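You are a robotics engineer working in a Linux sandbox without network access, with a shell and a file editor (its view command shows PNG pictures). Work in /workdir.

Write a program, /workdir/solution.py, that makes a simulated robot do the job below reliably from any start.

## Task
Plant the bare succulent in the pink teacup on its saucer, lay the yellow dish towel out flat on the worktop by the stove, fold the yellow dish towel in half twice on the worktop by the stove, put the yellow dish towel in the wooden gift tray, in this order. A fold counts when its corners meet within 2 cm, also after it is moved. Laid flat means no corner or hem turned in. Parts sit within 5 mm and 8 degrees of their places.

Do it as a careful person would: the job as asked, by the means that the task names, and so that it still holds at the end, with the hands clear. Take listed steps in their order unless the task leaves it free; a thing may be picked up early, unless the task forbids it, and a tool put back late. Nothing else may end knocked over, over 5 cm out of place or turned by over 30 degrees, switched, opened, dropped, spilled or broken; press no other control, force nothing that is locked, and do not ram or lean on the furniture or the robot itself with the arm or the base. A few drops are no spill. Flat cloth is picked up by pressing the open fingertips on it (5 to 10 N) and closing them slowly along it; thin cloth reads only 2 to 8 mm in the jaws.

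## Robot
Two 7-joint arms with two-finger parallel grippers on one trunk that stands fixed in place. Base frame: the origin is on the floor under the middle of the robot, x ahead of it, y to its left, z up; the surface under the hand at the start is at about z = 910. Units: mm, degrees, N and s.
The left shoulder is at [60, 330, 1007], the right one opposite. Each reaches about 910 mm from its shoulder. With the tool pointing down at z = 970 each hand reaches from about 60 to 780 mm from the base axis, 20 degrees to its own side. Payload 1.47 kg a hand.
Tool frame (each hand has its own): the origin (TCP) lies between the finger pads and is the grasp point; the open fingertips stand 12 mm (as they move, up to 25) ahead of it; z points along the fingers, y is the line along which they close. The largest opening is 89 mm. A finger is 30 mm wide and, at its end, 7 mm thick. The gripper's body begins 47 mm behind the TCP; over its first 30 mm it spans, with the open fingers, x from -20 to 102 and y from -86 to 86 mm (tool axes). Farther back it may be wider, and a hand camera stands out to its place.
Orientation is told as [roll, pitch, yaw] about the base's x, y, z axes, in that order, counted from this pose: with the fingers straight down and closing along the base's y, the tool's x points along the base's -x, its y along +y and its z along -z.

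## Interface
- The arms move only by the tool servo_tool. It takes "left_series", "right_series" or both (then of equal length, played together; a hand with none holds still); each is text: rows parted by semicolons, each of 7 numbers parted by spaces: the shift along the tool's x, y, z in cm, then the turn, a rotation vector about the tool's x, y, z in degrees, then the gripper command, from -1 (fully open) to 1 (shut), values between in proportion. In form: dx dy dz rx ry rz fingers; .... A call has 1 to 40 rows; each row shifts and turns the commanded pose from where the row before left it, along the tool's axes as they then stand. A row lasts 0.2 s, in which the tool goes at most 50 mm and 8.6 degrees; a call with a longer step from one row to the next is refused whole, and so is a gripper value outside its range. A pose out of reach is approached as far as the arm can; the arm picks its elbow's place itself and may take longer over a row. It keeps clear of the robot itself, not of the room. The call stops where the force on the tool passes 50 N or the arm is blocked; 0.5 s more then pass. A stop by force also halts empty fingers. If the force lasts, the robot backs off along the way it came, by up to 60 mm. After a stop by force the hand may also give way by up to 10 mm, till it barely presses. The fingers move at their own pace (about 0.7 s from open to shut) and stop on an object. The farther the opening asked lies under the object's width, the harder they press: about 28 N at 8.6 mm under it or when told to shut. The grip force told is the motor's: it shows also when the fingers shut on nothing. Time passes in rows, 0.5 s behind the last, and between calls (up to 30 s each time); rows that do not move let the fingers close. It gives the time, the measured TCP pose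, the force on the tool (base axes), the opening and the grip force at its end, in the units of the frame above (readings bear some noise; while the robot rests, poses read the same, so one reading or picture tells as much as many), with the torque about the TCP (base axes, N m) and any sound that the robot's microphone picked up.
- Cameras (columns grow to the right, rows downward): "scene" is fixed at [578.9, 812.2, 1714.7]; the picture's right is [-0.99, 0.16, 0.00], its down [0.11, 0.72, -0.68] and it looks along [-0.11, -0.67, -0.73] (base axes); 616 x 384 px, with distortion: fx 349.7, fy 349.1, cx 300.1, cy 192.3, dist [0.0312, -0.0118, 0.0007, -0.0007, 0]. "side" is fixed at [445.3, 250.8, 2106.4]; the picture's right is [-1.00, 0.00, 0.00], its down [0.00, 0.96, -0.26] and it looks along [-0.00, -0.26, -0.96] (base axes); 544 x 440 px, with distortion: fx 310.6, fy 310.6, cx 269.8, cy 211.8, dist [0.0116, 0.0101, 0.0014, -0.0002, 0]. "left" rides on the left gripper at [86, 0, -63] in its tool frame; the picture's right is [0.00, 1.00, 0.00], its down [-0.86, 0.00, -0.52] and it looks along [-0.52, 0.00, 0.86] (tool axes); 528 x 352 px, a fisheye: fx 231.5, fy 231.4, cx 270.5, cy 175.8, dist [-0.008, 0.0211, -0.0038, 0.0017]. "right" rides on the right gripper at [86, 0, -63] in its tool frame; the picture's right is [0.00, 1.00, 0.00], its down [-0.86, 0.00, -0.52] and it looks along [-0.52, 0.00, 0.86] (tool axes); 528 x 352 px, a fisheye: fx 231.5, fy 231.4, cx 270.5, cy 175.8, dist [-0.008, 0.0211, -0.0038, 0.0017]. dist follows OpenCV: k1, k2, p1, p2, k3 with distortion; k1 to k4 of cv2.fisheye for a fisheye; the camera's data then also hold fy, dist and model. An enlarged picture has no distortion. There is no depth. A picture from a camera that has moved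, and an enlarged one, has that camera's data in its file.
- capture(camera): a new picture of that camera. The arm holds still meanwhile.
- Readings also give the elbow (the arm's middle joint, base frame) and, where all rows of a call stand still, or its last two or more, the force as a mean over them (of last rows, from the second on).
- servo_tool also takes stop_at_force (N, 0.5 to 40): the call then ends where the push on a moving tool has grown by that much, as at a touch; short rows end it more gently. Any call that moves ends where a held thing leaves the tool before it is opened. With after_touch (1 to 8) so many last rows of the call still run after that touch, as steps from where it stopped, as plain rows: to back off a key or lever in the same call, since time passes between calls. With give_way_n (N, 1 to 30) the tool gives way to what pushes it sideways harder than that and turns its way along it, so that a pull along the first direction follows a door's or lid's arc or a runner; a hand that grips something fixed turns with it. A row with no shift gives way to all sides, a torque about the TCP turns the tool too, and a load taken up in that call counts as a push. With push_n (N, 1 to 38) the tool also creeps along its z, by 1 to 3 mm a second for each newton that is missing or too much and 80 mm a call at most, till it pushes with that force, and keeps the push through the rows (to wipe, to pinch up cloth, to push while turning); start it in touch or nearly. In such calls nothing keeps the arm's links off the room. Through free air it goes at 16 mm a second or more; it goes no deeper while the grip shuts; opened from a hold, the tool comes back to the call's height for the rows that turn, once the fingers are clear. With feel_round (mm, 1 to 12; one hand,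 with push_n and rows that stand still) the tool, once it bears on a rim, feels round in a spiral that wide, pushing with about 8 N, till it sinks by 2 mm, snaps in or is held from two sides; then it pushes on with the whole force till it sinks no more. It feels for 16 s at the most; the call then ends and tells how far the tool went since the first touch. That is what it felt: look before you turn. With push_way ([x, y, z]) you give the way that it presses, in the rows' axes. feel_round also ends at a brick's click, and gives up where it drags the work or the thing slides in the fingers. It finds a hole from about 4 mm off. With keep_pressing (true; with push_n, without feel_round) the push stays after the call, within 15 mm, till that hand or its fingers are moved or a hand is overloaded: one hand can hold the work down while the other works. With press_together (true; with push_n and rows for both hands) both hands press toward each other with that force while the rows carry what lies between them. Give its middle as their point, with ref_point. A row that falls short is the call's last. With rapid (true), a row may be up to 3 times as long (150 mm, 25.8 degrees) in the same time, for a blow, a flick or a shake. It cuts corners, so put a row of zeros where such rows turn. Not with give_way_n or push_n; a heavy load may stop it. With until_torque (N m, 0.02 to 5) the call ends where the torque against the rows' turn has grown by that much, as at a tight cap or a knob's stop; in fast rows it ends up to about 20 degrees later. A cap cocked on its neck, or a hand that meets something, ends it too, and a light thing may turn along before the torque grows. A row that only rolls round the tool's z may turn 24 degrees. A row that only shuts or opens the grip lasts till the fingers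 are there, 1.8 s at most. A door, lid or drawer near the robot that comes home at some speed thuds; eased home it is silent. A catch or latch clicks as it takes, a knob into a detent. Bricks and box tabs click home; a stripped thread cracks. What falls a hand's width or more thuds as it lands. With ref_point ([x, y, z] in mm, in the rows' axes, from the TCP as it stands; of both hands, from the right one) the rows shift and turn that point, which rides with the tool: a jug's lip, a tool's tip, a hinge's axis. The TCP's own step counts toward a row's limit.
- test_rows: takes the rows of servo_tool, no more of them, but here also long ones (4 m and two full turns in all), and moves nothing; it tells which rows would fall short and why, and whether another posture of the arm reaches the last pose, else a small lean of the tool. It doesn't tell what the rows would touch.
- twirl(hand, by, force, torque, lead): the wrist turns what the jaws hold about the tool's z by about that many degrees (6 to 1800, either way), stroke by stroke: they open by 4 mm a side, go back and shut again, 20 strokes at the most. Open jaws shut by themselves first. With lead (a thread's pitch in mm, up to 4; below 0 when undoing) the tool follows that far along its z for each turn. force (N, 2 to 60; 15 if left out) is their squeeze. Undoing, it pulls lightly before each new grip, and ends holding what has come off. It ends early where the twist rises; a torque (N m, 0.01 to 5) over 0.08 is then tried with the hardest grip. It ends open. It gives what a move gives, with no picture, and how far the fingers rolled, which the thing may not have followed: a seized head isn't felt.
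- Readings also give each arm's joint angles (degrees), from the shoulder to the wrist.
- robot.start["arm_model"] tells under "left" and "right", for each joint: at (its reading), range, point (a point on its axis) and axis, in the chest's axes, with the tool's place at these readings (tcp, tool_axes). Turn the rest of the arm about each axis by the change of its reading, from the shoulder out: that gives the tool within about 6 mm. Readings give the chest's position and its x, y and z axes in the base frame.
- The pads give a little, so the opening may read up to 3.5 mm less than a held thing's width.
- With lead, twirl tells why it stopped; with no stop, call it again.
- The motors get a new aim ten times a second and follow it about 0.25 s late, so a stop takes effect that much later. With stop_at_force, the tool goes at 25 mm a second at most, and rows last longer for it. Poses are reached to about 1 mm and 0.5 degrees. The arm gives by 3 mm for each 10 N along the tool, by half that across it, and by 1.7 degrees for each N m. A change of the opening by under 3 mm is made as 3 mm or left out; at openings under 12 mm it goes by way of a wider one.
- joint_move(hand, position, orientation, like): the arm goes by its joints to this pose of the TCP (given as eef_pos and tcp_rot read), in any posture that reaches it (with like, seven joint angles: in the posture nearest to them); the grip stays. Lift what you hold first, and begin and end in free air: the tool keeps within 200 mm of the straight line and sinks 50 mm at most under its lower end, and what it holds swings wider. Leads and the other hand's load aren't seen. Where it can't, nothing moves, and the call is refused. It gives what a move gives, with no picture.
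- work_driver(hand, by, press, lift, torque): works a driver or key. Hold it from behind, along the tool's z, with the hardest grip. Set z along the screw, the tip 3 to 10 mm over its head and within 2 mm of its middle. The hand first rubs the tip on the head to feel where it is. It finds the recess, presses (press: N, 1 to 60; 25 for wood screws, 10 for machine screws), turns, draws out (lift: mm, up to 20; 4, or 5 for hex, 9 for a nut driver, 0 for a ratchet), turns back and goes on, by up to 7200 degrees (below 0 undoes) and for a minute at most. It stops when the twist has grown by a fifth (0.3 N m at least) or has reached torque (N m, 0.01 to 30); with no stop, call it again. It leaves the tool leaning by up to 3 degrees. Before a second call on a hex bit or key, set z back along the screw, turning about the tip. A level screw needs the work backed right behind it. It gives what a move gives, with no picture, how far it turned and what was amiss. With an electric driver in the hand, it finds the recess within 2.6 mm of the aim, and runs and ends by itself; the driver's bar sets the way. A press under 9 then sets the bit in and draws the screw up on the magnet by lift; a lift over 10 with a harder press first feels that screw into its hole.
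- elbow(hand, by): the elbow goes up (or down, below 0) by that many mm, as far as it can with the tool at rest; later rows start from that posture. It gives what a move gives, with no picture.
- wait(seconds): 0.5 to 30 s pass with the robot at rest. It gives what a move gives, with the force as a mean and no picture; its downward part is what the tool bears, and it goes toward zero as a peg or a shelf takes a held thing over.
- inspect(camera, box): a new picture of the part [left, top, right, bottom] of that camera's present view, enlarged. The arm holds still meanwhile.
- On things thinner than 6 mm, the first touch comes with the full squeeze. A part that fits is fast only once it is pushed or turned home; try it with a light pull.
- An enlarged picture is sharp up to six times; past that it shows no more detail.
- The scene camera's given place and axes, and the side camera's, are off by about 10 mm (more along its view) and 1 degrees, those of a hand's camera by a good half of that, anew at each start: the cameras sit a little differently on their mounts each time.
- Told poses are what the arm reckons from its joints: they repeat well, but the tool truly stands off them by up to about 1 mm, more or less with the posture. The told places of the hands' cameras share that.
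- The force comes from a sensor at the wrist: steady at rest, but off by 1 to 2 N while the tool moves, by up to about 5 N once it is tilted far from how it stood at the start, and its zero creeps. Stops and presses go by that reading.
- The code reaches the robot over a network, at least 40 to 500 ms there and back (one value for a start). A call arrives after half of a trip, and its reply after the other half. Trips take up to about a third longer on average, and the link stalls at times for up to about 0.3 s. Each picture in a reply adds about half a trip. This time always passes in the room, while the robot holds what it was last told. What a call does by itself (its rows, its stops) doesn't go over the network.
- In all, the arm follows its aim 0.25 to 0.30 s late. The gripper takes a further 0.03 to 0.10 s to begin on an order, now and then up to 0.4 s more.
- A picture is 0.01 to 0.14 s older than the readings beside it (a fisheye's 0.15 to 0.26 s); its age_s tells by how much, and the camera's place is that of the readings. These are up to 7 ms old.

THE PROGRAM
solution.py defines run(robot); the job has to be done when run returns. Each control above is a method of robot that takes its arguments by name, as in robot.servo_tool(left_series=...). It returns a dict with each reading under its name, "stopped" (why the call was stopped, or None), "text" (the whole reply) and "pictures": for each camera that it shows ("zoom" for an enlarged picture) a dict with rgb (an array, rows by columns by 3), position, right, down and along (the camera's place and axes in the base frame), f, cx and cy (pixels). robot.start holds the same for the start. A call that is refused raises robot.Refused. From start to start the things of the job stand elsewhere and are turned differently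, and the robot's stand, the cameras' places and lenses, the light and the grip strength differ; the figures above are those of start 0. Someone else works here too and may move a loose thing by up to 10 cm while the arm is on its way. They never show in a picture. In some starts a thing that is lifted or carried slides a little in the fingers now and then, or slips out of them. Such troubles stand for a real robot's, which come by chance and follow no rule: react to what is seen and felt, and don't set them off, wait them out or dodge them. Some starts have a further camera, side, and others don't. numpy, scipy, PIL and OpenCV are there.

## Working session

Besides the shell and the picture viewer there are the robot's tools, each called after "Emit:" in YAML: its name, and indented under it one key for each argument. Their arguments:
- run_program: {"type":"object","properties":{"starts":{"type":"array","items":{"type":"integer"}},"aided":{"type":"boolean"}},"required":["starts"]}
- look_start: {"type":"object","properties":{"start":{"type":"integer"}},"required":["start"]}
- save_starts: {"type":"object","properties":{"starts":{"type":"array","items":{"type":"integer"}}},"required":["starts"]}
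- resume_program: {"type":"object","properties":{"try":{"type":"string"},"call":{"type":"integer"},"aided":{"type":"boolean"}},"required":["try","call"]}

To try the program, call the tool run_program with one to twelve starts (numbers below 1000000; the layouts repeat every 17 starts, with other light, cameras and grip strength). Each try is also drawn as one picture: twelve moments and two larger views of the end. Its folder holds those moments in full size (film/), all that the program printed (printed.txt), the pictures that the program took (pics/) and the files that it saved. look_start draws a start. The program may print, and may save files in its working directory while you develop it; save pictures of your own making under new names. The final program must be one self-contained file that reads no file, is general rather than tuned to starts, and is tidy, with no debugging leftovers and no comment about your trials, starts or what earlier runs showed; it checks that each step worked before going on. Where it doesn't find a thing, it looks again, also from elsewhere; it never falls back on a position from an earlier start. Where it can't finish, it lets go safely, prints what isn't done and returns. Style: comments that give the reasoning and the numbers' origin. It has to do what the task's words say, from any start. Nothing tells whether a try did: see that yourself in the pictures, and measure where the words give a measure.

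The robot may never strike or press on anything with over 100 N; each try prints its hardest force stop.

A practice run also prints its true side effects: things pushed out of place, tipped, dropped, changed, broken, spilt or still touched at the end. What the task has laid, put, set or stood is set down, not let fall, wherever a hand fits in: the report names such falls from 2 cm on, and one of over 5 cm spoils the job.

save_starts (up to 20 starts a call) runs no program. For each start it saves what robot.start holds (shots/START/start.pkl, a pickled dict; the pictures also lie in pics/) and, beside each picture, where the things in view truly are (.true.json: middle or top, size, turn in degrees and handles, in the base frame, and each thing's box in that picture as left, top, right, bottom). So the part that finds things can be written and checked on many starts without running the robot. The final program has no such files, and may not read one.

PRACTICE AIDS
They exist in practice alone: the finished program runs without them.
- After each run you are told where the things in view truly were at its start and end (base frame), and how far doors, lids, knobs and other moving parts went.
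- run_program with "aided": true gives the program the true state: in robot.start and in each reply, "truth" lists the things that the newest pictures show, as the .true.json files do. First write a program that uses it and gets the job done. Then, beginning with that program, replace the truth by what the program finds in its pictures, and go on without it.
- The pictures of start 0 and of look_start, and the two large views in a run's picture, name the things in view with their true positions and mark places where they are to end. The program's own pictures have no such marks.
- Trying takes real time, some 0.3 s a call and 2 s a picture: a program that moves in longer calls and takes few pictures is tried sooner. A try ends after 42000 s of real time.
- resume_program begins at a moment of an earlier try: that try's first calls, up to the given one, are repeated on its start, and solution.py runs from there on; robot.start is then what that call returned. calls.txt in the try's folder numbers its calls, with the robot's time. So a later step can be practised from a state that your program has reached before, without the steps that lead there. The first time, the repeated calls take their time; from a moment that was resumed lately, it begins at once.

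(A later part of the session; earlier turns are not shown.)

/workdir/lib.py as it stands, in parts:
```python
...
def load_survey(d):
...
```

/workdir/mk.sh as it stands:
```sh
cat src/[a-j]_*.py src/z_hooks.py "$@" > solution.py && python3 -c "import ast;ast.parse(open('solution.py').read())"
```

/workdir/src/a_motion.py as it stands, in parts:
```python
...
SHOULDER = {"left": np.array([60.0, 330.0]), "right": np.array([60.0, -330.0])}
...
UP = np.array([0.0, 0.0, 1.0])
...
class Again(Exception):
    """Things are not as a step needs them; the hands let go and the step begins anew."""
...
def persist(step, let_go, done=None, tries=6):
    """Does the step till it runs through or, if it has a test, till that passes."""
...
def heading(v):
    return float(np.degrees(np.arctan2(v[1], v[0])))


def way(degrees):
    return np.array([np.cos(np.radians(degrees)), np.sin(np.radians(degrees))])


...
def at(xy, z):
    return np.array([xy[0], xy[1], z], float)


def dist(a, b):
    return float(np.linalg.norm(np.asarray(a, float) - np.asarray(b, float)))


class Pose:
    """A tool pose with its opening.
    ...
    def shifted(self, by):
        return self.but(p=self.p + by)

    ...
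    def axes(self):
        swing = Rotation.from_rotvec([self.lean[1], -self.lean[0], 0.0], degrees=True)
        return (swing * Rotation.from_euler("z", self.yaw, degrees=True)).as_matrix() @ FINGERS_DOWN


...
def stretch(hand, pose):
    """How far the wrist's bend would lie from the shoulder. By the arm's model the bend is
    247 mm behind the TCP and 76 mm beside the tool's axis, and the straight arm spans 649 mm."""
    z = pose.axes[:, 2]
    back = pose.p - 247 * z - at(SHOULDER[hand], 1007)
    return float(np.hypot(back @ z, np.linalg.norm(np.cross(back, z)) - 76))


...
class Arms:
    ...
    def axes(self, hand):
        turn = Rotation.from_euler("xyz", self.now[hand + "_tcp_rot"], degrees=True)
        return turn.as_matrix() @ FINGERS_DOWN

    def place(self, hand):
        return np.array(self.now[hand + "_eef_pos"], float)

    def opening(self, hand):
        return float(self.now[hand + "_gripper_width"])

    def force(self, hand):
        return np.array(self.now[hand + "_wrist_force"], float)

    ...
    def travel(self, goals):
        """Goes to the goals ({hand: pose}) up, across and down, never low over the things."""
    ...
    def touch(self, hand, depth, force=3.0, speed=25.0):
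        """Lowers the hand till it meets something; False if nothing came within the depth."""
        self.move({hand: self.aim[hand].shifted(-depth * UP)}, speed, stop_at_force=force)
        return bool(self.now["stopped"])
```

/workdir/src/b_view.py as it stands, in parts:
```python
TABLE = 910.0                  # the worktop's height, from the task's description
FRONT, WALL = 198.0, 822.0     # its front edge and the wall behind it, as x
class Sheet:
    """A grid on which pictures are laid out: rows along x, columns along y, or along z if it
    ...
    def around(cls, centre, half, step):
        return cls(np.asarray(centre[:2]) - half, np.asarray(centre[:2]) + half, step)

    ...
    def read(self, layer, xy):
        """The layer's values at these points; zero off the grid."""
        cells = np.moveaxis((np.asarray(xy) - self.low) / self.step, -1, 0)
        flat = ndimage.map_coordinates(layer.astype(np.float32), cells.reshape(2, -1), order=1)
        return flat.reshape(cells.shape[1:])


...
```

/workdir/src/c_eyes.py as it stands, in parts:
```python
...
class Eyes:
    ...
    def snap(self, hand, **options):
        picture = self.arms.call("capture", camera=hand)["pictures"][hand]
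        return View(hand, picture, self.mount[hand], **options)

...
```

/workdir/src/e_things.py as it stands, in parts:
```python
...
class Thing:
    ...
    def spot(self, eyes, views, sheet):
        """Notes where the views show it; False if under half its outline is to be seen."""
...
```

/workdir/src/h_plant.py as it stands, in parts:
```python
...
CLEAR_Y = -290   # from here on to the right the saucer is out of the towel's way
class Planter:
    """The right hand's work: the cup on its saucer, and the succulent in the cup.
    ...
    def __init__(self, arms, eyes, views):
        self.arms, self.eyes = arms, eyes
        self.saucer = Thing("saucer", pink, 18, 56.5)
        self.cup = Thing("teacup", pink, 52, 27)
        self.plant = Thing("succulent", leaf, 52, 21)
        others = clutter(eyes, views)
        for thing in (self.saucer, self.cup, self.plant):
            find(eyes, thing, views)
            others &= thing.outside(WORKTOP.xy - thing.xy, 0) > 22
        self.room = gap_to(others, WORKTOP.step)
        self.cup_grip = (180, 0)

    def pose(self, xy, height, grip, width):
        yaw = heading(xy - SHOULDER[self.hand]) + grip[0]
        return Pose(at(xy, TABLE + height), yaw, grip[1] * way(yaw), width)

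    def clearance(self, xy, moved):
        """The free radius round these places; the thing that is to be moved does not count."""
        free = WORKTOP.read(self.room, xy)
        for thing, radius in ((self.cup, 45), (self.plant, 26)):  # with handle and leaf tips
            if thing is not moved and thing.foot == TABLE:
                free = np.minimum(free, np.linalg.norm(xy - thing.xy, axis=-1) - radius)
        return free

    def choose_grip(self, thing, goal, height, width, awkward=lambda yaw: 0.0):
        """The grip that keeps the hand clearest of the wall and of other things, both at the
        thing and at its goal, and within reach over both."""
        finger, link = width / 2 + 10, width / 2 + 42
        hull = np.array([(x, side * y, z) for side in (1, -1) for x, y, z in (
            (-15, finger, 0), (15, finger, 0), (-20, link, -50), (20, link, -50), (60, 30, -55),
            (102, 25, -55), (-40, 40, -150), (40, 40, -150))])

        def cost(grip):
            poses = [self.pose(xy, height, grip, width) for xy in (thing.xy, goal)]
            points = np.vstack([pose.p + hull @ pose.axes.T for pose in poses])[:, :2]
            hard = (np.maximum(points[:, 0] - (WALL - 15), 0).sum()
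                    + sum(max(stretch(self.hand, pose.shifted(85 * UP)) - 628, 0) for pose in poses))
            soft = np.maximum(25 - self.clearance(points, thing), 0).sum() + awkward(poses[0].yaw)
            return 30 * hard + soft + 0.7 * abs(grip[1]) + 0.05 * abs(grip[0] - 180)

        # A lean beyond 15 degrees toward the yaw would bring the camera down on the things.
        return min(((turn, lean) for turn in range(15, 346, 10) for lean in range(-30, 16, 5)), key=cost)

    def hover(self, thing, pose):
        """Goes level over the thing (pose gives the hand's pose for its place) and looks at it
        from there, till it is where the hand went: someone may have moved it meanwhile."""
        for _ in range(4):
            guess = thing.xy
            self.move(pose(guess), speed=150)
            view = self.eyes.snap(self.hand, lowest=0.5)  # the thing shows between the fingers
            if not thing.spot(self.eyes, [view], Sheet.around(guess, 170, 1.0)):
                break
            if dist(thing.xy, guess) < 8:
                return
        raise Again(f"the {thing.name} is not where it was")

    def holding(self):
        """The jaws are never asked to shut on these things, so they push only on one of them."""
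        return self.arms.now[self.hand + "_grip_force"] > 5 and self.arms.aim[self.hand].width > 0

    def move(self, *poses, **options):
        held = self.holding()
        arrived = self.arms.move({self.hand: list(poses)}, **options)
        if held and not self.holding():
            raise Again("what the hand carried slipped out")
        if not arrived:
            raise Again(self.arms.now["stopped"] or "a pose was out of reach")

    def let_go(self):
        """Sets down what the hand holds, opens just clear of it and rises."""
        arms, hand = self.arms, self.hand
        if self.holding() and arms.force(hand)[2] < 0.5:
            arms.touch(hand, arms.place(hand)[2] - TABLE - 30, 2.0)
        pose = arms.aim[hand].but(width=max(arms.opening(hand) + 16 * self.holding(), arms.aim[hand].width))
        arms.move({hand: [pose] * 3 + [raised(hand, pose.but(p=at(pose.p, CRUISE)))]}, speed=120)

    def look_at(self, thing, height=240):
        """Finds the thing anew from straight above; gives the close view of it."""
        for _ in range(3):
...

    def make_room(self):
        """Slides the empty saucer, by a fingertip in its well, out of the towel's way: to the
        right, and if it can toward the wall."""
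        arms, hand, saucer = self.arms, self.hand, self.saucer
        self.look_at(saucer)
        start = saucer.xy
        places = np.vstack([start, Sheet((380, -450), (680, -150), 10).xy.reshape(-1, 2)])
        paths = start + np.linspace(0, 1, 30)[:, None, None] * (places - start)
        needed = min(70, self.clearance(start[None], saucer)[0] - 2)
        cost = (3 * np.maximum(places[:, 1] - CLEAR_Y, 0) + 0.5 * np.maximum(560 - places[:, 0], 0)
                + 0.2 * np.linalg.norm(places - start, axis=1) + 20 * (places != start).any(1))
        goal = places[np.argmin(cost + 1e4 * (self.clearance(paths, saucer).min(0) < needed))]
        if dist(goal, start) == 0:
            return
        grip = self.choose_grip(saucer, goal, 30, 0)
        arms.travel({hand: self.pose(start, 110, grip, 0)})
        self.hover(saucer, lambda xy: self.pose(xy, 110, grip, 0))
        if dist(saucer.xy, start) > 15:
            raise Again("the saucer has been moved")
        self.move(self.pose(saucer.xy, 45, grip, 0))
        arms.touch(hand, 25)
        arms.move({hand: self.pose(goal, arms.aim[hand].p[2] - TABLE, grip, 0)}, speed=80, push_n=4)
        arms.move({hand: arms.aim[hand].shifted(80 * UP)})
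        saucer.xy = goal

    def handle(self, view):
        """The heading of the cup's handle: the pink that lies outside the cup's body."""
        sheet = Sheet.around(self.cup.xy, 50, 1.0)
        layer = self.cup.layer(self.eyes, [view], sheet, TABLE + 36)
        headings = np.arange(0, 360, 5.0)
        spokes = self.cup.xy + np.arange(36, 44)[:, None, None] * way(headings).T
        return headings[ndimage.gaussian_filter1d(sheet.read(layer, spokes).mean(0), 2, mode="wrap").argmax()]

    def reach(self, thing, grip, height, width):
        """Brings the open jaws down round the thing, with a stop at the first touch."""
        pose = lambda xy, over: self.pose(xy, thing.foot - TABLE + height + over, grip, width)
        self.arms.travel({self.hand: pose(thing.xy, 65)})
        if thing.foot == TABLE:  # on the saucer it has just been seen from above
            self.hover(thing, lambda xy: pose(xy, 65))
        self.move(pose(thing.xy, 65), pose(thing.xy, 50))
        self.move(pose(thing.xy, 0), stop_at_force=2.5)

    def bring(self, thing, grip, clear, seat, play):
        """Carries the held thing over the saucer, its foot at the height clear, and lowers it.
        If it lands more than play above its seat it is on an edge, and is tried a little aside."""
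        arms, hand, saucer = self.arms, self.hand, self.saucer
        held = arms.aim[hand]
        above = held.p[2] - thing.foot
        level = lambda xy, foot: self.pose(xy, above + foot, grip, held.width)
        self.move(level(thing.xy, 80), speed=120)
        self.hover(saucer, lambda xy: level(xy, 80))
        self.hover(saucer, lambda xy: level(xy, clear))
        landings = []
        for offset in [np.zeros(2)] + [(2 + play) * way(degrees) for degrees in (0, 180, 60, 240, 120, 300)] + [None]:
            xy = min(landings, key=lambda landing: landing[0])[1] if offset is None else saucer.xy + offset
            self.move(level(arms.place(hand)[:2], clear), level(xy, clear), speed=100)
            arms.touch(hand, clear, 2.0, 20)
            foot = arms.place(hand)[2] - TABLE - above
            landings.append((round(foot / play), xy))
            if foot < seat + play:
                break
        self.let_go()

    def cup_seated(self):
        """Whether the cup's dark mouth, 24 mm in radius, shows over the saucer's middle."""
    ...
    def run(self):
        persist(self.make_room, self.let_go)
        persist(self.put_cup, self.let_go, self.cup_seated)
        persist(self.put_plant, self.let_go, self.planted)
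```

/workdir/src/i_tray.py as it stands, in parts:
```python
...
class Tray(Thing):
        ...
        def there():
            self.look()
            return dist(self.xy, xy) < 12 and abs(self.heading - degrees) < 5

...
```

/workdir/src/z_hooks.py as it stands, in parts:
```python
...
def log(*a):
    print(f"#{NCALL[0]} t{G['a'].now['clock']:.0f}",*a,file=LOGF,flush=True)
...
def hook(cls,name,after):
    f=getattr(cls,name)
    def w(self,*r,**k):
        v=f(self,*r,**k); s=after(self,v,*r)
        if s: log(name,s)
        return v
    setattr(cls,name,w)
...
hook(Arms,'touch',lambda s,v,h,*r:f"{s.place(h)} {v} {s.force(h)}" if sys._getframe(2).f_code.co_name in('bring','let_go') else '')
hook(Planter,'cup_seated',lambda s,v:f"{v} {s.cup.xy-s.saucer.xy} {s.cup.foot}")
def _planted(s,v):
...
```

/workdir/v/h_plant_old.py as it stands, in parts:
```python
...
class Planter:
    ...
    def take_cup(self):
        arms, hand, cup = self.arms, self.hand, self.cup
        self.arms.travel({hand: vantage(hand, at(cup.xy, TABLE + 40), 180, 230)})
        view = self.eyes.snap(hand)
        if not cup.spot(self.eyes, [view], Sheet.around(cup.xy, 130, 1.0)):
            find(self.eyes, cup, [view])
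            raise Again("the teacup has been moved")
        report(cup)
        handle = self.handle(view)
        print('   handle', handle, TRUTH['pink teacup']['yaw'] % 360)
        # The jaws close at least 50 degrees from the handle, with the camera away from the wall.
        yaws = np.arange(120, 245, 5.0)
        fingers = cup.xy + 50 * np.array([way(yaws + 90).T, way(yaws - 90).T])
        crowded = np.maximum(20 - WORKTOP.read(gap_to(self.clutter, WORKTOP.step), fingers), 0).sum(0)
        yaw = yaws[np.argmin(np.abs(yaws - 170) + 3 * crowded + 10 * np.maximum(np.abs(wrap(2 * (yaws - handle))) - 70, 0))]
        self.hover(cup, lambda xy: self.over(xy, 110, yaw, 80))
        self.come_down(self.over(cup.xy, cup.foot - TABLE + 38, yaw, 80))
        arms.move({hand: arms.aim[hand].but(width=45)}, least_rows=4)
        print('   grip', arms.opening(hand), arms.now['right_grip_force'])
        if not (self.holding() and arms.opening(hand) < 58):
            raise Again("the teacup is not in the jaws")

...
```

View /workdir/v/m.png

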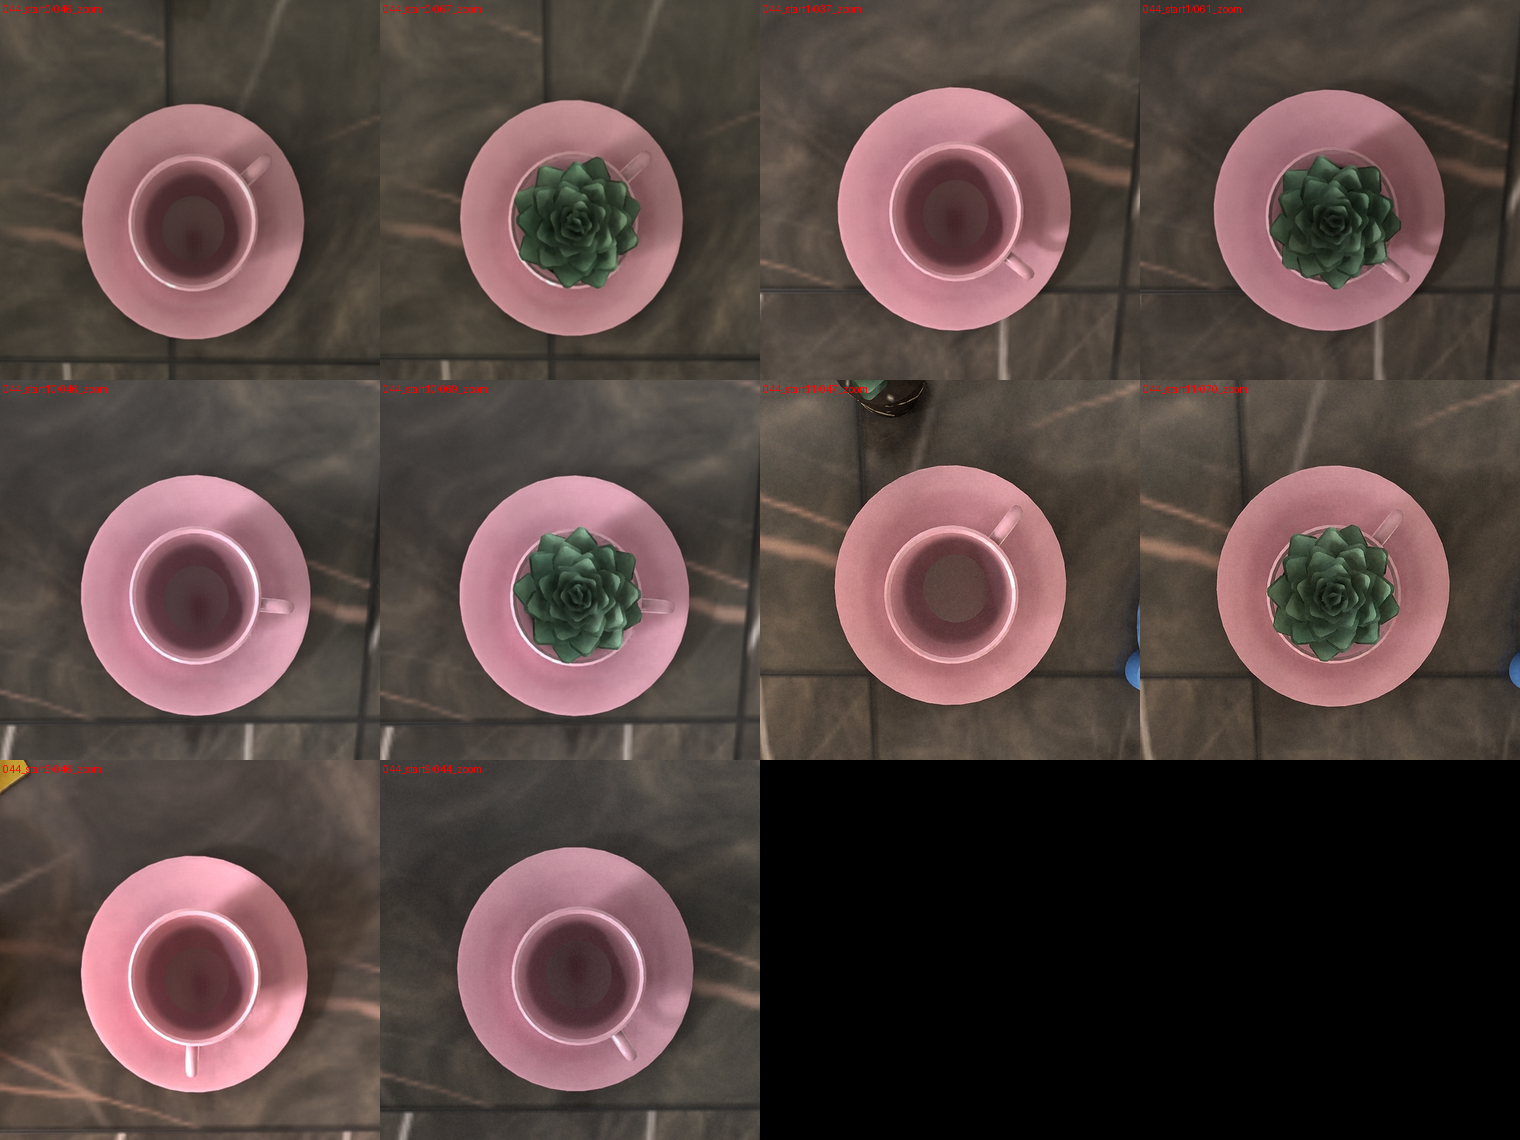

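```bash
cd /workdir; python3 - <<'EOF'
s=open('src/h_plant.py').read()
def rep(a,b):
    global s
    assert s.count(a)==1,a
    s=s.replace(a,b)
rep('''        self.cup_grip = (180, 0)
''','''        self.goal, self.cup_grip = self.saucer.xy, (180, 0)
''')
rep('''        yaw = heading(xy - SHOULDER[self.hand]) + grip[0]
        return Pose(at(xy, TABLE + height), yaw, grip[1] * way(yaw), width)
''','''        """Leaning fingers stand back a little, so that their pads still meet the thing's middle."""
        yaw = heading(xy - SHOULDER[self.hand]) + grip[0]
        return Pose(at(xy - grip[1] / 6 * way(yaw), TABLE + height), yaw, grip[1] * way(yaw), width)
''')
a=s.index('        finger, link = width'); b=s.index('    def holding(self)')
s=s[:a]+'''        finger, link = width / 2 + 10, width / 2 + 42
        hull = np.array([(x, side * y, z) for x, y, z in (
            (-15, finger, 20), (15, finger, 20), (-20, link, -47), (20, link, -47), (60, 30, -47),
            (102, 25, -47), (-40, 40, -150), (40, 40, -150)) for side in (1, -1)])

        def cost(grip):
            poses = [self.pose(xy, height, grip, width) for xy in (thing.xy, goal)]
            points = np.array([pose.p + hull @ pose.axes.T for pose in poses])
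            # Behind the fingers the hand has to pass over the cup, which is 52 mm high.
            hard = (np.maximum(points[..., 0] - (WALL - 15), 0).max()
                    + np.maximum(TABLE + 58 - points[:, 4:, 2], 0).max()
                    + max(max(stretch(self.hand, pose.shifted(80 * UP)) for pose in poses) - 635, 0))
            soft = np.maximum(25 - self.clearance(points[..., :2], thing), 0).sum() + awkward(poses[0].yaw)
            return 100 * hard + soft + 0.7 * abs(grip[1]) + 0.05 * abs(grip[0] - 180)

        return min(((turn, lean) for turn in range(9, 352, 9) for lean in range(-45, 26, 5)), key=cost)

    def glance(self, thing):
        """Checks from right over the thing that nobody has moved it while the hand came; True if
        it has been, and its place is then noted anew. So slanting a view is good to 12 mm only."""
        before = thing.xy
        view = self.eyes.snap(self.hand, lowest=0.5)  # the thing shows between the fingers
        if not thing.spot(self.eyes, [view], Sheet.around(before, 170, 1.0)):
            raise Again(f"the {thing.name} is not where it was")
        if dist(thing.xy, before) < 16:
            thing.xy = before
        return thing.xy is not before

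'''+s[b:]
rep('''    def let_go(self):
        """Sets down what the hand holds, opens just clear of it and rises."""
        arms, hand = self.arms, self.hand
        if self.holding() and arms.force(hand)[2] < 0.5:
            arms.touch(hand, arms.place(hand)[2] - TABLE - 30, 2.0)
        pose =''','''    def let_go(self):
        """Sets down what the hand holds, and withdraws."""
        if self.holding():
            self.arms.touch(self.hand, self.arms.place(self.hand)[2] - TABLE - 30, 2.0)
        self.withdraw()

    def withdraw(self):
        """Opens just clear of what stands between the fingers, and rises."""
        arms, hand = self.arms, self.hand
        pose =''')
a=s.index('    def make_room(self)'); b=s.index('    def handle(self')
s=s[:a]+'''    def saucer_clear(self):
        """Chooses the saucer's place out of the towel's way, to the right and if it can toward
        the wall, and tells whether it stands there."""
        saucer = self.saucer
        self.look_at(saucer)
        places = np.vstack([saucer.xy, Sheet((380, -450), (680, -150), 10).xy.reshape(-1, 2)])
        far = np.linalg.norm(places - saucer.xy, axis=1)
        paths = saucer.xy + np.linspace(0, 1, 30)[:, None, None] * (places - saucer.xy)
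        room = self.clearance(paths, saucer).min(0)
        cost = 3 * np.maximum(places[:, 1] - CLEAR_Y, 0) + 0.5 * np.maximum(560 - places[:, 0], 0) + 0.2 * far
        # A slide has to be worth it, and to pass the other things by more than the saucer's radius.
        self.goal = places[np.argmin(cost + 35 * (far > 0) + 1e4 * (room < min(70, room[0] - 2)))]
        return dist(self.goal, saucer.xy) == 0

    def slide_saucer(self):
        """Slides the empty saucer by a fingertip in its well."""
        arms, hand, saucer = self.arms, self.hand, self.saucer
        grip = self.choose_grip(saucer, self.goal, 30, 0)
        arms.travel({hand: self.pose(saucer.xy, 110, grip, 0)})
        if self.glance(saucer):
            raise Again("the saucer has been moved")
        self.move(self.pose(saucer.xy, 45, grip, 0))
        arms.touch(hand, 25)
        arms.move({hand: self.pose(self.goal, arms.aim[hand].p[2] - TABLE, grip, 0)}, speed=80, push_n=4)
        arms.move({hand: arms.aim[hand].shifted(80 * UP)})
        saucer.xy = self.goal

'''+s[b:]
rep('''        if thing.foot == TABLE:  # on the saucer it has just been seen from above
            self.hover(thing, lambda xy: pose(xy, 65))
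        self.move(pose(thing.xy, 65), pose(thing.xy, 50))
''','''        if thing.foot == TABLE and self.glance(thing):
            raise Again(f"the {thing.name} has been moved")
        self.move(pose(thing.xy, 50))
''')
rep('''        self.move(level(thing.xy, 80), speed=120)
        self.hover(saucer, lambda xy: level(xy, 80))
        self.hover(saucer, lambda xy: level(xy, clear))
''','''        self.move(level(thing.xy, 78), level(saucer.xy, 78), speed=130)
        if self.glance(saucer):
            self.move(level(saucer.xy, 78), speed=130)
            saucer.spot(self.eyes, [self.eyes.snap(hand, lowest=0.5)], Sheet.around(saucer.xy, 100, 1.0))
        xy = saucer.xy
''')
rep('''            xy = min(landings, key=lambda landing: landing[0])[1] if offset is None else saucer.xy + offset
            self.move(level(arms.place(hand)[:2], clear), level(xy, clear), speed=100)
''','''            last, xy = xy, min(landings, key=lambda landing: landing[0])[1] if offset is None else saucer.xy + offset
            self.move(level(last, clear), level(xy, clear), speed=100)
''')
rep('''                break
        self.let_go()
''','''                break
        self.withdraw()
''')
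rep('''        persist(self.make_room, self.let_go)
''','''        persist(self.slide_saucer, self.let_go, self.saucer_clear)
''')
open('src/h_plant.py','w').write(s)
s=open('src/z_hooks.py').read()
rep('''hook(Planter,'cup_seated\'''','''_bring=Planter.bring
def bring(self,th,*r):
    log('grip',self.arms.opening('right'),self.arms.now['right_grip_force'],self.arms.aim['right'].width); return _bring(self,th,*r)
Planter.bring=bring
hook(Planter,'cup_seated\'''')
open('src/z_hooks.py','w').write(s)
EOF
cat > t12.py <<'EOF'
from lib import *
for d,xy in (('runs/046_start6',(788,-352)),('runs/046_start6',(765,-419)),('runs/046_start9',None),('runs/046_start4',None),('runs/046_start15',None)):
    try: e,V,T=load_survey(d)
    except Exception as x: print(d,'no pics',x); continue
    p=Planter(None,e,V); p.saucer.xy=np.array([560,-290.]); 
    t=time.time(); g=p.choose_grip(p.cup,p.saucer.xy,38,80); p.cup.foot=915
    if xy: p.plant.xy=np.array(xy,float)
    print(d,g,p.choose_grip(p.plant,p.saucer.xy,70,66),time.time()-t)
EOF
ls runs/046_start6/pics | head -5; python3 t12.py; sh mk.sh
```

```text
000_left.json
000_left.png
000_right.json
000_right.png
000_scene.json
runs/046_start6 (126, -15) (9, 20) 0.26659393310546875
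runs/046_start6 (126, -15) (9, 15) 0.2770051956176758
runs/046_start9 (333, 5) (306, 10) 0.2815394401550293
runs/046_start4 (180, 0) (306, 15) 0.26739001274108887
runs/046_start15 (315, 10) (180, -5) 0.46742844581604004
```

Emit:
run_program:
  starts: [6,2,13,1]
  aided: true

```text
start 6: the program ran to its end; ended at 1890 s after 948 calls; force stops 1, the hardest at 154 N; side effects: none; picture: runs/047_start6/film.png
truly, at the start (base frame, mm): small pink saucer middle [573.0, -280.0, 919.0], turned -95.0 degrees; pink teacup middle [706.0, -235.0, 936.0], turned 177.0 degrees; bare succulent middle [765.0, -419.0, 945.0], turned -141.0 degrees; yellow dish towel middle [598.0, -93.0, 933.0], its own corners [[492.0, 3.0, 922.0], [610.0, -12.0, 911.0], [667.0, -211.0, 911.0], [542.0, -77.0, 965.0]], 23% lying open; worktop by the stove top [510.0, -100.0, 910.0], turned -90.0 degrees; tray top [552.0, 305.0, 917.0], turned -117.0 degrees; green trellis dome middle [308.0, -650.0, 948.0], turned -90.0 degrees; sweet pea seedling middle [257.0, -770.0, 951.0], turned -90.0 degrees; sweet pea seedling middle [257.0, -842.0, 951.0], turned -90.0 degrees; wooden gift tray middle [552.0, 305.0, 930.0], turned -117.0 degrees; old red saucepan middle [402.0, -775.0, 962.0], turned -90.0 degrees; blue trellis hoop middle [526.0, -650.0, 918.0], turned -90.0 degrees
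truly, at the end (base frame, mm): small pink saucer middle [573.0, -280.0, 919.0], turned -95.0 degrees; pink teacup middle [564.0, -279.0, 941.0], turned 175.0 degrees; bare succulent middle [572.0, -280.0, 962.0], turned -128.0 degrees; yellow dish towel middle [512.0, 13.0, 913.0], its own corners [[291.0, 171.0, 914.0], [288.0, -64.0, 911.0], [710.0, -140.0, 911.0], [688.0, 38.0, 930.0]], 80% lying open; worktop by the stove top [510.0, -100.0, 910.0], turned -90.0 degrees; tray top [604.0, 330.0, 917.0], turned -89.0 degrees; green trellis dome middle [308.0, -650.0, 948.0], turned -90.0 degrees; wooden gift tray middle [604.0, 330.0, 930.0], turned -89.0 degrees; cooker oven dial middle [180.0, 647.0, 833.0], turned to 0.0 degrees (shut 0.0, open 260.0)
truly, parts that move: cooker oven dial turns from 0 (shut) to 260 (open) degrees: 0 at the start, 0 to 0 on the way, 0 at the end
Stopped: stopped in row 24 (left hand): the arm was blocked (forearm on something outside); the commanded pose is now the measured one
planted 0.2 1.0 tilt 0 0 AGAIN(w:the towel's tip is not in view) s531 s232 no:31/0.95 no:24/1.0 AGAIN(w:the hem does not stick out far enough) FLAT:8/1.0 fold[29/55] AGAIN(w:the hem does not stick out far enough) s360 s513 s511 AGAIN(unfold:a corner could not be pinched) s526 AGAIN(unfold:a corner could not be pinched) s517 s506 AGAIN(unfold:a corner could not be pinched) s544 s520 AGAIN(unfold:a corner could not be pinched) s454 s473 s509 AGAIN(unfold:a corner could not be pinched) short! short! s499 s211 no:19/0.77 s470 s425 s408 s495 s536 AGAIN(unfold:two opposite corners were not found) AGAIN(pinch:stopped in row 9 (left hand): the force on th) s528 s254 no:22/0.96 short! AGAIN(take_hem:a pose was out of reach) no:19/0.98 short! AGAIN(take_hem:a pose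 was out of reach) no:20/0.97 short! AGAIN(take_hem:a pose was out of reach) no:17/0.97 s487 s478 s529 s530 s184 no:37/0.8 AGAIN(pinch:stopped in row 24 (left hand): the arm was bl) no:38/0.8 end[] t1890 rt12015

start 2: the program ran to its end; ended at 4263 s after 1811 calls; force stops 0; side effects: none; picture: runs/047_start2/film.png
truly, at the start (base frame, mm): small pink saucer middle [418.0, -210.0, 919.0], turned -13.0 degrees; pink teacup middle [634.0, -30.0, 936.0], turned 103.0 degrees; bare succulent middle [731.0, -265.0, 945.0], turned 56.0 degrees; yellow dish towel middle [704.0, 117.0, 937.0], its own corners [[592.0, 218.0, 916.0], [687.0, 194.0, 911.0], [765.0, 19.0, 911.0], [649.0, 173.0, 952.0]], 19% lying open; worktop by the stove top [510.0, 100.0, 910.0], turned -90.0 degrees; tray top [492.0, 491.0, 917.0], turned -96.0 degrees; green trellis dome middle [308.0, -450.0, 948.0], turned -90.0 degrees; sweet pea seedling middle [257.0, -570.0, 951.0], turned -90.0 degrees; sweet pea seedling middle [257.0, -642.0, 951.0], turned -90.0 degrees; old red saucepan middle [402.0, -575.0, 962.0], turned -90.0 degrees; sweet pea seedling middle [257.0, -714.0, 951.0], turned -90.0 degrees; beaded cane middle [462.0, -795.0, 1060.0], turned -90.0 degrees; blue trellis hoop middle [526.0, -450.0, 918.0], turned -90.0 degrees; yellow ball finial middle [252.0, -782.0, 929.0], turned -90.0 degrees; beaded cane middle [462.0, -845.0, 1060.0], turned -90.0 degrees
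truly, at the end (base frame, mm): small pink saucer middle [560.0, -287.0, 919.0], turned -26.0 degrees; pink teacup middle [561.0, -278.0, 941.0], turned 81.0 degrees; bare succulent middle [559.0, -287.0, 962.0], turned 57.0 degrees; yellow dish towel middle [457.0, 24.0, 923.0], its own corners [[482.0, -85.0, 911.0], [454.0, -35.0, 911.0], [410.0, 166.0, 914.0], [399.0, 78.0, 912.0]], 29% lying open; worktop by the stove top [510.0, 100.0, 910.0], turned -90.0 degrees; tray top [491.0, 492.0, 917.0], turned -97.0 degrees; green trellis dome middle [309.0, -454.0, 948.0], turned -90.0 degrees; sweet pea seedling middle [257.0, -570.0, 951.0], turned -90.0 degrees; sweet pea seedling middle [257.0, -642.0, 951.0], turned -90.0 degrees; old red saucepan middle [403.0, -566.0, 962.0], turned -101.0 degrees; wooden gift tray middle [491.0, 492.0, 930.0], turned -97.0 degrees; blue trellis hoop middle [526.0, -450.0, 918.0], turned -90.0 degrees; sweet pea seedling middle [257.0, -714.0, 951.0], turned -90.0 degrees
Stopped: a corner could not be pinched
planted 0.4 0.6 tilt 0 0 s543 AGAIN(unfold:a corner could not be pinched) s509 s472 AGAIN(unfold:a corner could not be pinched) s444 s501 AGAIN(unfold:a corner could not be pinched) s510 AGAIN(unfold:a corner could not be pinched) s514 AGAIN(unfold:a corner could not be pinched) s518 AGAIN(unfold:a corner could not be pinched) s436 s461 s482 s479 s538 AGAIN(unfold:a corner could not be pinched) s379 s504 s255 no:46/0.67 short! s471 s534 s533 s220 no:57/0.81 no:16/1.0 FLAT:6/1.0 fold[6/7] AGAIN(w:the hem does not stick out far enough) s379 AGAIN(w:the towel does not hang from the hand) AGAIN(trail:the towel slipped out) short! s451 s537 s547 s538 AGAIN(unfold:a corner could not be pinched) s535 AGAIN(unfold:a corner could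 not be pinched) s560 s561 s558 AGAIN(unfold:a corner could not be pinched) s400 s394 s397 s401 s419 AGAIN(unfold:two opposite corners were not found) s453 AGAIN(unfold:a corner could not be pinched) s411 s425 s413 s443 short! s545 AGAIN(unfold:two opposite corners were not found) short! s387 s525 s527 AGAIN(unfold:a corner could not be pinched) s525 AGAIN(unfold:a corner could not be pinched) s451 s446 s520 s309 no:54/0.83 s477 s454 s485 s431 s432 AGAIN(unfold:two opposite corners were not found) s489 s543 s569 s537 AGAIN(unfold:a corner could not be pinched) s383 s512 s519 AGAIN(unfold:a corner could not be pinched) end[57/88] t4262 rt29247

start 13: the program ran to its end; ended at 894 s after 475 calls; force stops 0; side effects: none; picture: runs/047_start13/film.png
truly, at the start (base frame, mm): small pink saucer middle [445.0, -308.0, 919.0], turned 28.0 degrees; pink teacup middle [651.0, -232.0, 936.0], turned -117.0 degrees; bare succulent middle [714.0, -408.0, 945.0], turned 171.0 degrees; yellow dish towel middle [602.0, -50.0, 932.0], its own corners [[566.0, 96.0, 932.0], [646.0, 34.0, 911.0], [612.0, -161.0, 911.0], [607.0, -49.0, 967.0]], 21% lying open; worktop by the stove top [510.0, -100.0, 910.0], turned -90.0 degrees; tray top [602.0, 372.0, 917.0], turned -85.0 degrees; green trellis dome middle [308.0, -650.0, 948.0], turned -90.0 degrees; sweet pea seedling middle [257.0, -770.0, 951.0], turned -90.0 degrees; sweet pea seedling middle [257.0, -842.0, 951.0], turned -90.0 degrees; old red saucepan middle [402.0, -775.0, 962.0], turned -90.0 degrees; blue trellis hoop middle [526.0, -650.0, 918.0], turned -90.0 degrees
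truly, at the end (base frame, mm): small pink saucer middle [445.0, -308.0, 919.0], turned 28.0 degrees; pink teacup middle [442.0, -315.0, 941.0], turned -124.0 degrees; bare succulent middle [447.0, -308.0, 962.0], turned -179.0 degrees; yellow dish towel middle [480.0, 9.0, 913.0], its own corners [[268.0, 171.0, 911.0], [260.0, -141.0, 917.0], [686.0, -133.0, 911.0], [678.0, 146.0, 916.0]], 91% lying open; worktop by the stove top [510.0, -100.0, 910.0], turned -90.0 degrees; tray top [602.0, 372.0, 917.0], turned -85.0 degrees; green trellis dome middle [308.0, -650.0, 948.0], turned -90.0 degrees; wooden gift tray middle [602.0, 372.0, 930.0], turned -85.0 degrees
truly, parts that move: cooker oven dial turns from 0 (shut) to 260 (open) degrees: 0 at the start, 0 to 0 on the way, 0 at the end
Stopped: a pose was out of reach
planted 2.1 0.5 tilt 0 0 s550 s238 no:16/0.95 short! AGAIN(take_hem:a pose was out of reach) no:18/0.98 short! AGAIN(take_hem:a pose was out of reach) no:17/0.99 short! AGAIN(take_hem:a pose was out of reach) no:13/0.96 s527 s244 no:18/0.97 short! AGAIN(take_hem:a pose was out of reach) no:16/1.0 short! AGAIN(take_hem:a pose was out of reach) no:11/0.99 short! AGAIN(take_hem:a pose was out of reach) no:16/0.96 s542 s234 no:26/0.75 short! s471 s500 s189 no:19/0.95 short! AGAIN(take_hem:a pose was out of reach) no:25/0.97 short! AGAIN(take_hem:a pose was out of reach) no:22/0.98 short! AGAIN(take_hem:a pose was out of reach) no:21/0.96 s458 s430 s500 s207 no:21/0.91 end[] t894 rt5219

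start 1: the program ran to its end; ended at 1429 s after 742 calls; force stops 0; side effects: none; picture: runs/047_start1/film.png
truly, at the start (base frame, mm): small pink saucer middle [522.0, -450.0, 919.0], turned 119.0 degrees; pink teacup middle [690.0, -453.0, 936.0], turned -128.0 degrees; bare succulent middle [730.0, -616.0, 945.0], turned 131.0 degrees; yellow dish towel middle [606.0, -141.0, 936.0], its own corners [[568.0, 1.0, 926.0], [646.0, -67.0, 914.0], [600.0, -250.0, 912.0], [579.0, -76.0, 953.0]], 19% lying open; worktop by the stove top [510.0, -200.0, 910.0], turned -90.0 degrees; tray top [636.0, 195.0, 917.0], turned -94.0 degrees; green trellis dome middle [308.0, -750.0, 948.0], turned -90.0 degrees; sweet pea seedling middle [257.0, -870.0, 951.0], turned -90.0 degrees; sweet pea seedling middle [257.0, -942.0, 951.0], turned -90.0 degrees; old red saucepan middle [402.0, -875.0, 962.0], turned -90.0 degrees; sweet pea seedling middle [257.0, -1014.0, 951.0], turned -90.0 degrees; blue trellis hoop middle [526.0, -750.0, 918.0], turned -90.0 degrees
truly, at the end (base frame, mm): small pink saucer middle [523.0, -450.0, 919.0], turned 119.0 degrees; pink teacup middle [518.0, -457.0, 941.0], turned -132.0 degrees; bare succulent middle [523.0, -452.0, 962.0], turned 138.0 degrees; yellow dish towel middle [485.0, 15.0, 914.0], its own corners [[274.0, 178.0, 915.0], [276.0, -123.0, 933.0], [711.0, -114.0, 915.0], [683.0, 138.0, 923.0]], 87% lying open; worktop by the stove top [510.0, -200.0, 910.0], turned -90.0 degrees; tray top [604.0, 330.0, 917.0], turned -90.0 degrees; cooker oven dial middle [180.0, 547.0, 833.0], turned to 0.0 degrees (shut 0.0, open 260.0); green trellis dome middle [308.0, -750.0, 948.0], turned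 -90.0 degrees; wooden gift tray middle [604.0, 330.0, 930.0], turned -90.0 degrees
truly, parts that move: cooker oven dial turns from 0 (shut) to 260 (open) degrees: 0 at the start, 0 to 0 on the way, 0 at the end; left back unit cupboard door turns from 0 (shut) to 94 (open) degrees: 0 at the start, 0 to 0 on the way, 0 at the end; cooker front right knob turns from 0 (shut) to 160 (open) degrees: 0 at the start, 0 to 0 on the way, 0 at the end
Stopped: the towel slipped out
AGAIN(reach:stopped in row 1 (right hand): the force on t) planted 1.1 2.0 tilt 0 0 AGAIN(w:the towel does not hang from the hand) s512 s222 no:20/0.87 short! AGAIN(take_hem:a pose was out of reach) no:14/0.97 short! AGAIN(take_hem:a pose was out of reach) no:14/0.97 short! AGAIN(take_hem:a pose was out of reach) no:13/0.96 s474 s460 s480 s467 AGAIN(through:the towel slipped out) s508 s192 no:36/0.78 no:28/0.99 s489 s464 s491 s499 AGAIN(unfold:a corner could not be pinched) s513 AGAIN(trail:the towel slipped out) s477 s518 AGAIN(unfold:a corner could not be pinched) no:87/0.59 s496 s236 no:23/0.73 AGAIN(through:the towel slipped out) short! s473 s484 s531 s513 s215 no:20/0.87 end[] t1429 rt9562
```

```bash
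cd /workdir; grep -h "SHORT" runs/047_start13/log.txt | head -3 | cut -c1-700; echo; grep -h "SHORT" runs/047_start{2,6,1}/log.txt | grep -v take_hem | cut -c1-520; grep -h STOP runs/047_start*/log.txt | cut -c1-260
```

```text
#120 t204 SHORT ['lay_again', 'w', 'take_hem', 'go', 'travel'] {'left': (array([ 217.7,  136.3, 1065.2]), 270, array([35.,  0.]), 'at', array([ 222.4,  134.9, 1090.5]), 270, [-91.3, 57.7, 175.3, 145.6, -35.6, 89.5, 175.5]), 'right': (array([ 217.7, -136.3, 1065.2]), 90, array([35.,  0.]), 'at', array([ 222.9, -134.7, 1090.1]), 90, [-91.8, 57.4, 175.4, 145.5, -35.3, 89.4, 175.5])}
#135 t227 SHORT ['lay_again', 'w', 'take_hem', 'go', 'travel'] {'left': (array([ 217.7,  133.3, 1065.2]), 270, array([35.,  0.]), 'at', array([ 222.4,  131.4, 1089.2]), 270, [-91.8, 56.7, 175.5, 145.4, -35.3, 88.9, 175.5]), 'right': (array([ 217.7, -133.3, 1065.2]), 90, array([35.,  0.]), 'at', array([ 222.2, -132.3, 1089.8]), 90, [-91.6, 57.0, 175.6, 145.4, -35.4, 89.1, 175.6])}
#147 t247 SHORT ['lay_again', 'w', 'take_hem', 'go', 'travel'] {'left': (array([ 217.7,  132.6, 1065.2]), 270, array([35.,  0.]), 'at', array([ 222.5,  131.7, 1089.5]), 270, [-91.8, 56.9, 175.3, 145.4, -35.1, 88.8, 175.4]), 'right': (array([ 217.7, -132.6, 1065.2]), 90, array([35.,  0.]), 'at', array([ 223.4, -131.6, 1090.2]), 90, [-91.6, 56.6, 175.3, 145.1, -35.4, 89.1, 175.4])}

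#613 t1416 SHORT ['take_diagonal', 'w', 'take_tip', 'look', 'travel'] {'right': (array([ 405.8,  129.1, 1026.8]), 90, array([  0. , -15.1]), 'at', array([ 403.5,  124.2, 1096.7]), 90, [-88.3, -57.2, 82.9, 52.2, 54.4, 116.3, 116.9])}
#867 t1997 SHORT ['take_diagonal', 'w', 'take_tip', 'look', 'travel'] {'right': (array([ 377.3,  140. , 1026.8]), 90, array([  0. , -15.1]), 'at', array([ 376.4,  123.6, 1104.1]), 90, [69.1, 29.0, -17.1, 55.0, -0.9, 105.5, 143.2])}
#1307 t3081 SHORT ['take_diagonal', 'w', 'take_tip', 'look', 'travel'] {'right': (array([ 355.2,   76.2, 1026.8]), 90, array([  0. , -15.1]), 'at', array([ 364.3,   71.7, 1123.7]), 90, [-96.8, -21.0, 143.8, 66.8, 2.1, 105.7, 138.6])}
#1342 t3174 SHORT ['take_diagonal', 'w', 'take_tip', 'look', 'travel'] {'right': (array([ 343.8,  133.2, 1026.8]), 90, array([  0. , -15.1]), 'at', array([ 369.5,   79.8, 1146.3]), 90, [-96.3, -26.0, 137.8, 57.5, 6.8, 110.3, 135.4])}
#588 t1163 SHORT ['take_tip', 'w', 'pinch', 'w', 'touch'] {'left': (array([253.1, 242.9, 923.9]), 281, array([-0.2,  0.1]), 'at', array([253.3, 242.9, 941.4]), 281, [-77.3, -115.7, 40.0, 153.1, 53.8, 134.4, 47.2])}
#597 t1182 SHORT ['take_diagonal', 'w', 'take_tip', 'look', 'travel'] {'right': (array([ 311.7,   16.1, 1026.8]), 90, array([  0. , -15.1]), 'at', array([ 372. ,   62.8, 1153.8]), 90, [15.9, 30.6, 68.5, 59.5, -36.3, 117.3, 160.1])}
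#654 t1244 SHORT ['take_tip', 'w', 'pinch', 'w', 'touch'] {'right': (array([317.3, -25. , 918.5]), 84, array([ 0.1, -0. ]), 'at', array([317. , -24.8, 941.6]), 84, [-76.3, -116.2, 42.0, 125.0, 87.9, 143.0, 85.6])}
#487 t912 STOP _dmove stopped in row 10 (right hand): the held thing left the tool; the commanded pose is now the measured one
#57 t112 STOP _dmove stopped in row 2 (right hand): the held thing left the tool; the commanded pose is now the measured one
#146 t296 STOP _dmove stopped in row 7 (left hand): the held thing left the tool; the commanded pose is now the measured one
#843 t1946 STOP _dmove stopped in row 8 (left hand): the held thing left the tool; the commanded pose is now the measured one
#1734 t4064 STOP _dmove stopped in row 1 (left hand): the held thing left the tool; the commanded pose is now the measured one
#737 t1470 STOP _dmove stopped in row 9 (left hand): the force on the tool passed its limit at 154 N (the readings are from after the stop); the commanded pose is now the me
#940 t1874 STOP _dmove stopped in row 24 (left hand): the arm was blocked (forearm on something outside); the commanded pose is now the measured one
```

```bash
cd /workdir; grep -v "spot\|choose_grip" runs/047_start6/log.txt | sed -n '6,75p' | cut -c1-230
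```

```text
#48 t75 grip 47.5 17.3 46.0
#52 t84 touch [ 570.  -280.4  997.2] True [-0.1 -0.1  0.3]
#56 t91 >> planted 0.2 1.0 tilt 0 0
#56 t91 planted True [-1.  0.]
#77 t128 measure [230.5 177.7 238.4 219.7] flaw 57.7 area 0.24 T 492,3,12 610,-12,1 667,-211,1 542,-77,55 open 0.23 top 66 d 119 207 191 103 276 108
#87 t152 pinch left [504.   -1.6] y-15 w46>60.0 False
#95 t179 pinch left [529.8   6.2] y138 w80>3.5 True
#95 t179 take_tip angle 88
#101 t193 >> AGAIN(w:the towel's tip is not in view)
#113 t216 measure [124.5 260.3 164.9 277.7] flaw 48.3 area 0.25 T 476,131,23 421,148,23 417,-120,11 445,-44,5 open 0.26 top 70 d 57 268 81 178 258 194
#121 t234 pinch left [ 413.  -101.8] y100 w46>2.0 True
#121 t234 take_tip angle 49
#127 t249 trail [359.2 -49.8] length 536 T 360,-51,1 410,180,1 400,277,342 385,297,53 open 0.25 top 346 d 236 354 290 352 474 130
#134 t260 pinch right [366.4 -23.8] y137 w70>2.8 True
#134 t260 take_tip angle 86
#136 t267 >> s531
#141 t275 weave [390.   -3.1] -40
#141 t275 weave [416.5  84. ] -39
#141 t275 weave [363.8 -86.1] 39
#148 t288 pinch right [439.3  94.7] y229 w70>13.5 True
#148 t288 take_tip angle 95
#151 t296 >> s232
#161 t316 measure [453.3 300.2 436.7 321.5] flaw 30.7 area 0.96 T 259,-190,1 252,123,1 685,130,14 668,-129,1 open 0.95 top 22 d 313 433 259 413 532 486
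#161 t316 >> no:31/0.95
#171 t330 near_corners [ 179.   153.8  173.3 -157.7] T 176,-157,-1 182,155,-7 627,148,8 601,-122,1 open 0.97 top 14 d 312 445 271 426 544 502
#177 t342 take_hem depth [14.9 21.2] span 269 w [1.5, 2.0] F [array([ 0.1, -1.7, -0.3]), array([ 0.2,  1.5, -0.3])] T 190,-160,85 189,153,85 611,152,8 588,-118,1 open 0.93 top 85 d 313 428 271 408 529 489
#184 t364 measure [483.2 314.9 454.2 320.3] flaw 23.5 area 1.04 T 668,-157,1 668,155,1 213,158,1 226,-140,28 open 1.0 top 28 d 312 455 299 443 553 532
#184 t364 >> no:24/1.0
#194 t378 near_corners [ 176.7  163.2  191.  -139.2] T 649,-124,1 627,188,1 174,158,-4 212,-137,28 open 1.0 top 28 d 312 454 299 438 552 527
#194 t378 >> AGAIN(w:the hem does not stick out far enough)
#200 t387 measure [452.8 315.3 458.3 319.5] flaw 7.9 area 1.02 T 649,-124,1 627,188,1 174,158,-4 212,-137,28 open 1.0 top 28 d 312 454 299 438 552 527
#200 t387 >> FLAT:8/1.0
#210 t402 near_corners [ 171.2  158.5  173.  -151.1] T 632,-149,1 622,164,1 175,156,-8 190,-139,28 open 0.99 top 28 d 313 447 297 442 549 528
#216 t412 take_hem depth [23.4 21.4] span 267 w [2.0, 2.8] F [array([ 0. , -1.5, -0.2]), array([ 0.4,  2. , -0.6])] T 614,-151,1 610,162,1 186,156,90 199,-138,72 open 0.95 top 90 d 313 433 294 421 534 513
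#222 t422 near_corners [ 266.7  166.7  255.  -144.7] T 256,-145,1 268,170,1 523,150,212 524,-138,190 open 0.62 top 212 d 315 331 288 328 450 442
#229 t437 measure [242.7 320.1 243.9 318.8] flaw 5.8 area 0.55 T 222,-144,1 232,170,1 261,166,5 272,-128,19 open 0.55 top 19 d 314 29 294 55 312 301
#229 t437 >> fold[29/55]
#237 t454 measure [318.5 246.1 319.5 242.9] flaw 10.7 area 0.55 T 556,-131,1 243,-110,1 249,-81,5 542,-79,19 open 0.54 top 19 d 313 29 293 56 311 301
#237 t454 turn 29/56
#247 t468 near_corners [ 170.   120.5  188.  -119.5] T 488,-119,1 175,-119,-7 177,-90,-1 470,-69,19 open 0.54 top 19 d 313 29 294 56 312 300
#247 t468 >> AGAIN(w:the hem does not stick out far enough)
#258 t482 measure [317.3 244.5 320.6 242.2] flaw 21.4 area 0.55 T 488,-119,1 175,-119,-7 177,-90,-1 470,-69,19 open 0.54 top 19 d 313 29 294 56 312 300
#266 t501 pinch left [478.9 107.8] y224 w46>2.5 True
#266 t501 take_tip angle 90
#272 t514 trail [448.9 -23.9] length 368 T 353,158,1 451,-25,1 432,30,7 414,160,39 open 0.31 top 160 d 207 58 135 71 150 192
#279 t526 pinch right [451.    2.6] y146 w70>2.8 True
#279 t526 take_tip angle 93
#281 t533 >> s360
#289 t549 trail [442.2  27. ] length 491 T 354,-355,35 398,-269,281 203,-107,1 454,8,1 open 0.41 top 298 d 264 377 276 378 292 397
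#296 t566 pinch left [439.2   8.3] y270 w46>2.0 True
#296 t566 take_tip angle 126
#298 t574 >> s513
#306 t590 trail [359.9 -40.9] length 478 T 337,107,1 358,-42,1 421,257,11 390,277,239 open 0.34 top 278 d 150 305 230 297 172 399
#313 t601 pinch right [375.2 -19.4] y108 w70>2.5 True
#313 t601 take_tip angle 93
#315 t608 >> s511
#320 t617 weave [390.    5.4] 30
#320 t617 weave [404.6  98.7] -38
#320 t617 weave [411.  -78.4] 27
#325 t624 take_tip none
#325 t624 >> AGAIN(unfold:a corner could not be pinched)
#331 t633 measure [239.6 258.6 215.6 501.3] flaw 39.0 area 0.54 T 457,-94,3 212,-210,1 452,104,1 259,259,1 open 0.55 top 41 d 271 395 247 404 198 471
#339 t648 pinch left [256.9 259.1] y283 w46>2.8 True
#339 t648 take_tip angle 34
#345 t662 trail [400.1 -46.5] length 494 T 358,115,1 400,-47,1 411,261,55 400,278,278 open 0.28 top 317 d 167 312 223 324 164 427
#352 t674 pinch right [409.2 -19.8] y128 w70>2.5 True
#352 t674 take_tip angle 90
#354 t682 >> s526
#359 t692 weave [390.   15.3] 32
#359 t692 weave [385.1 112.9] -36
```

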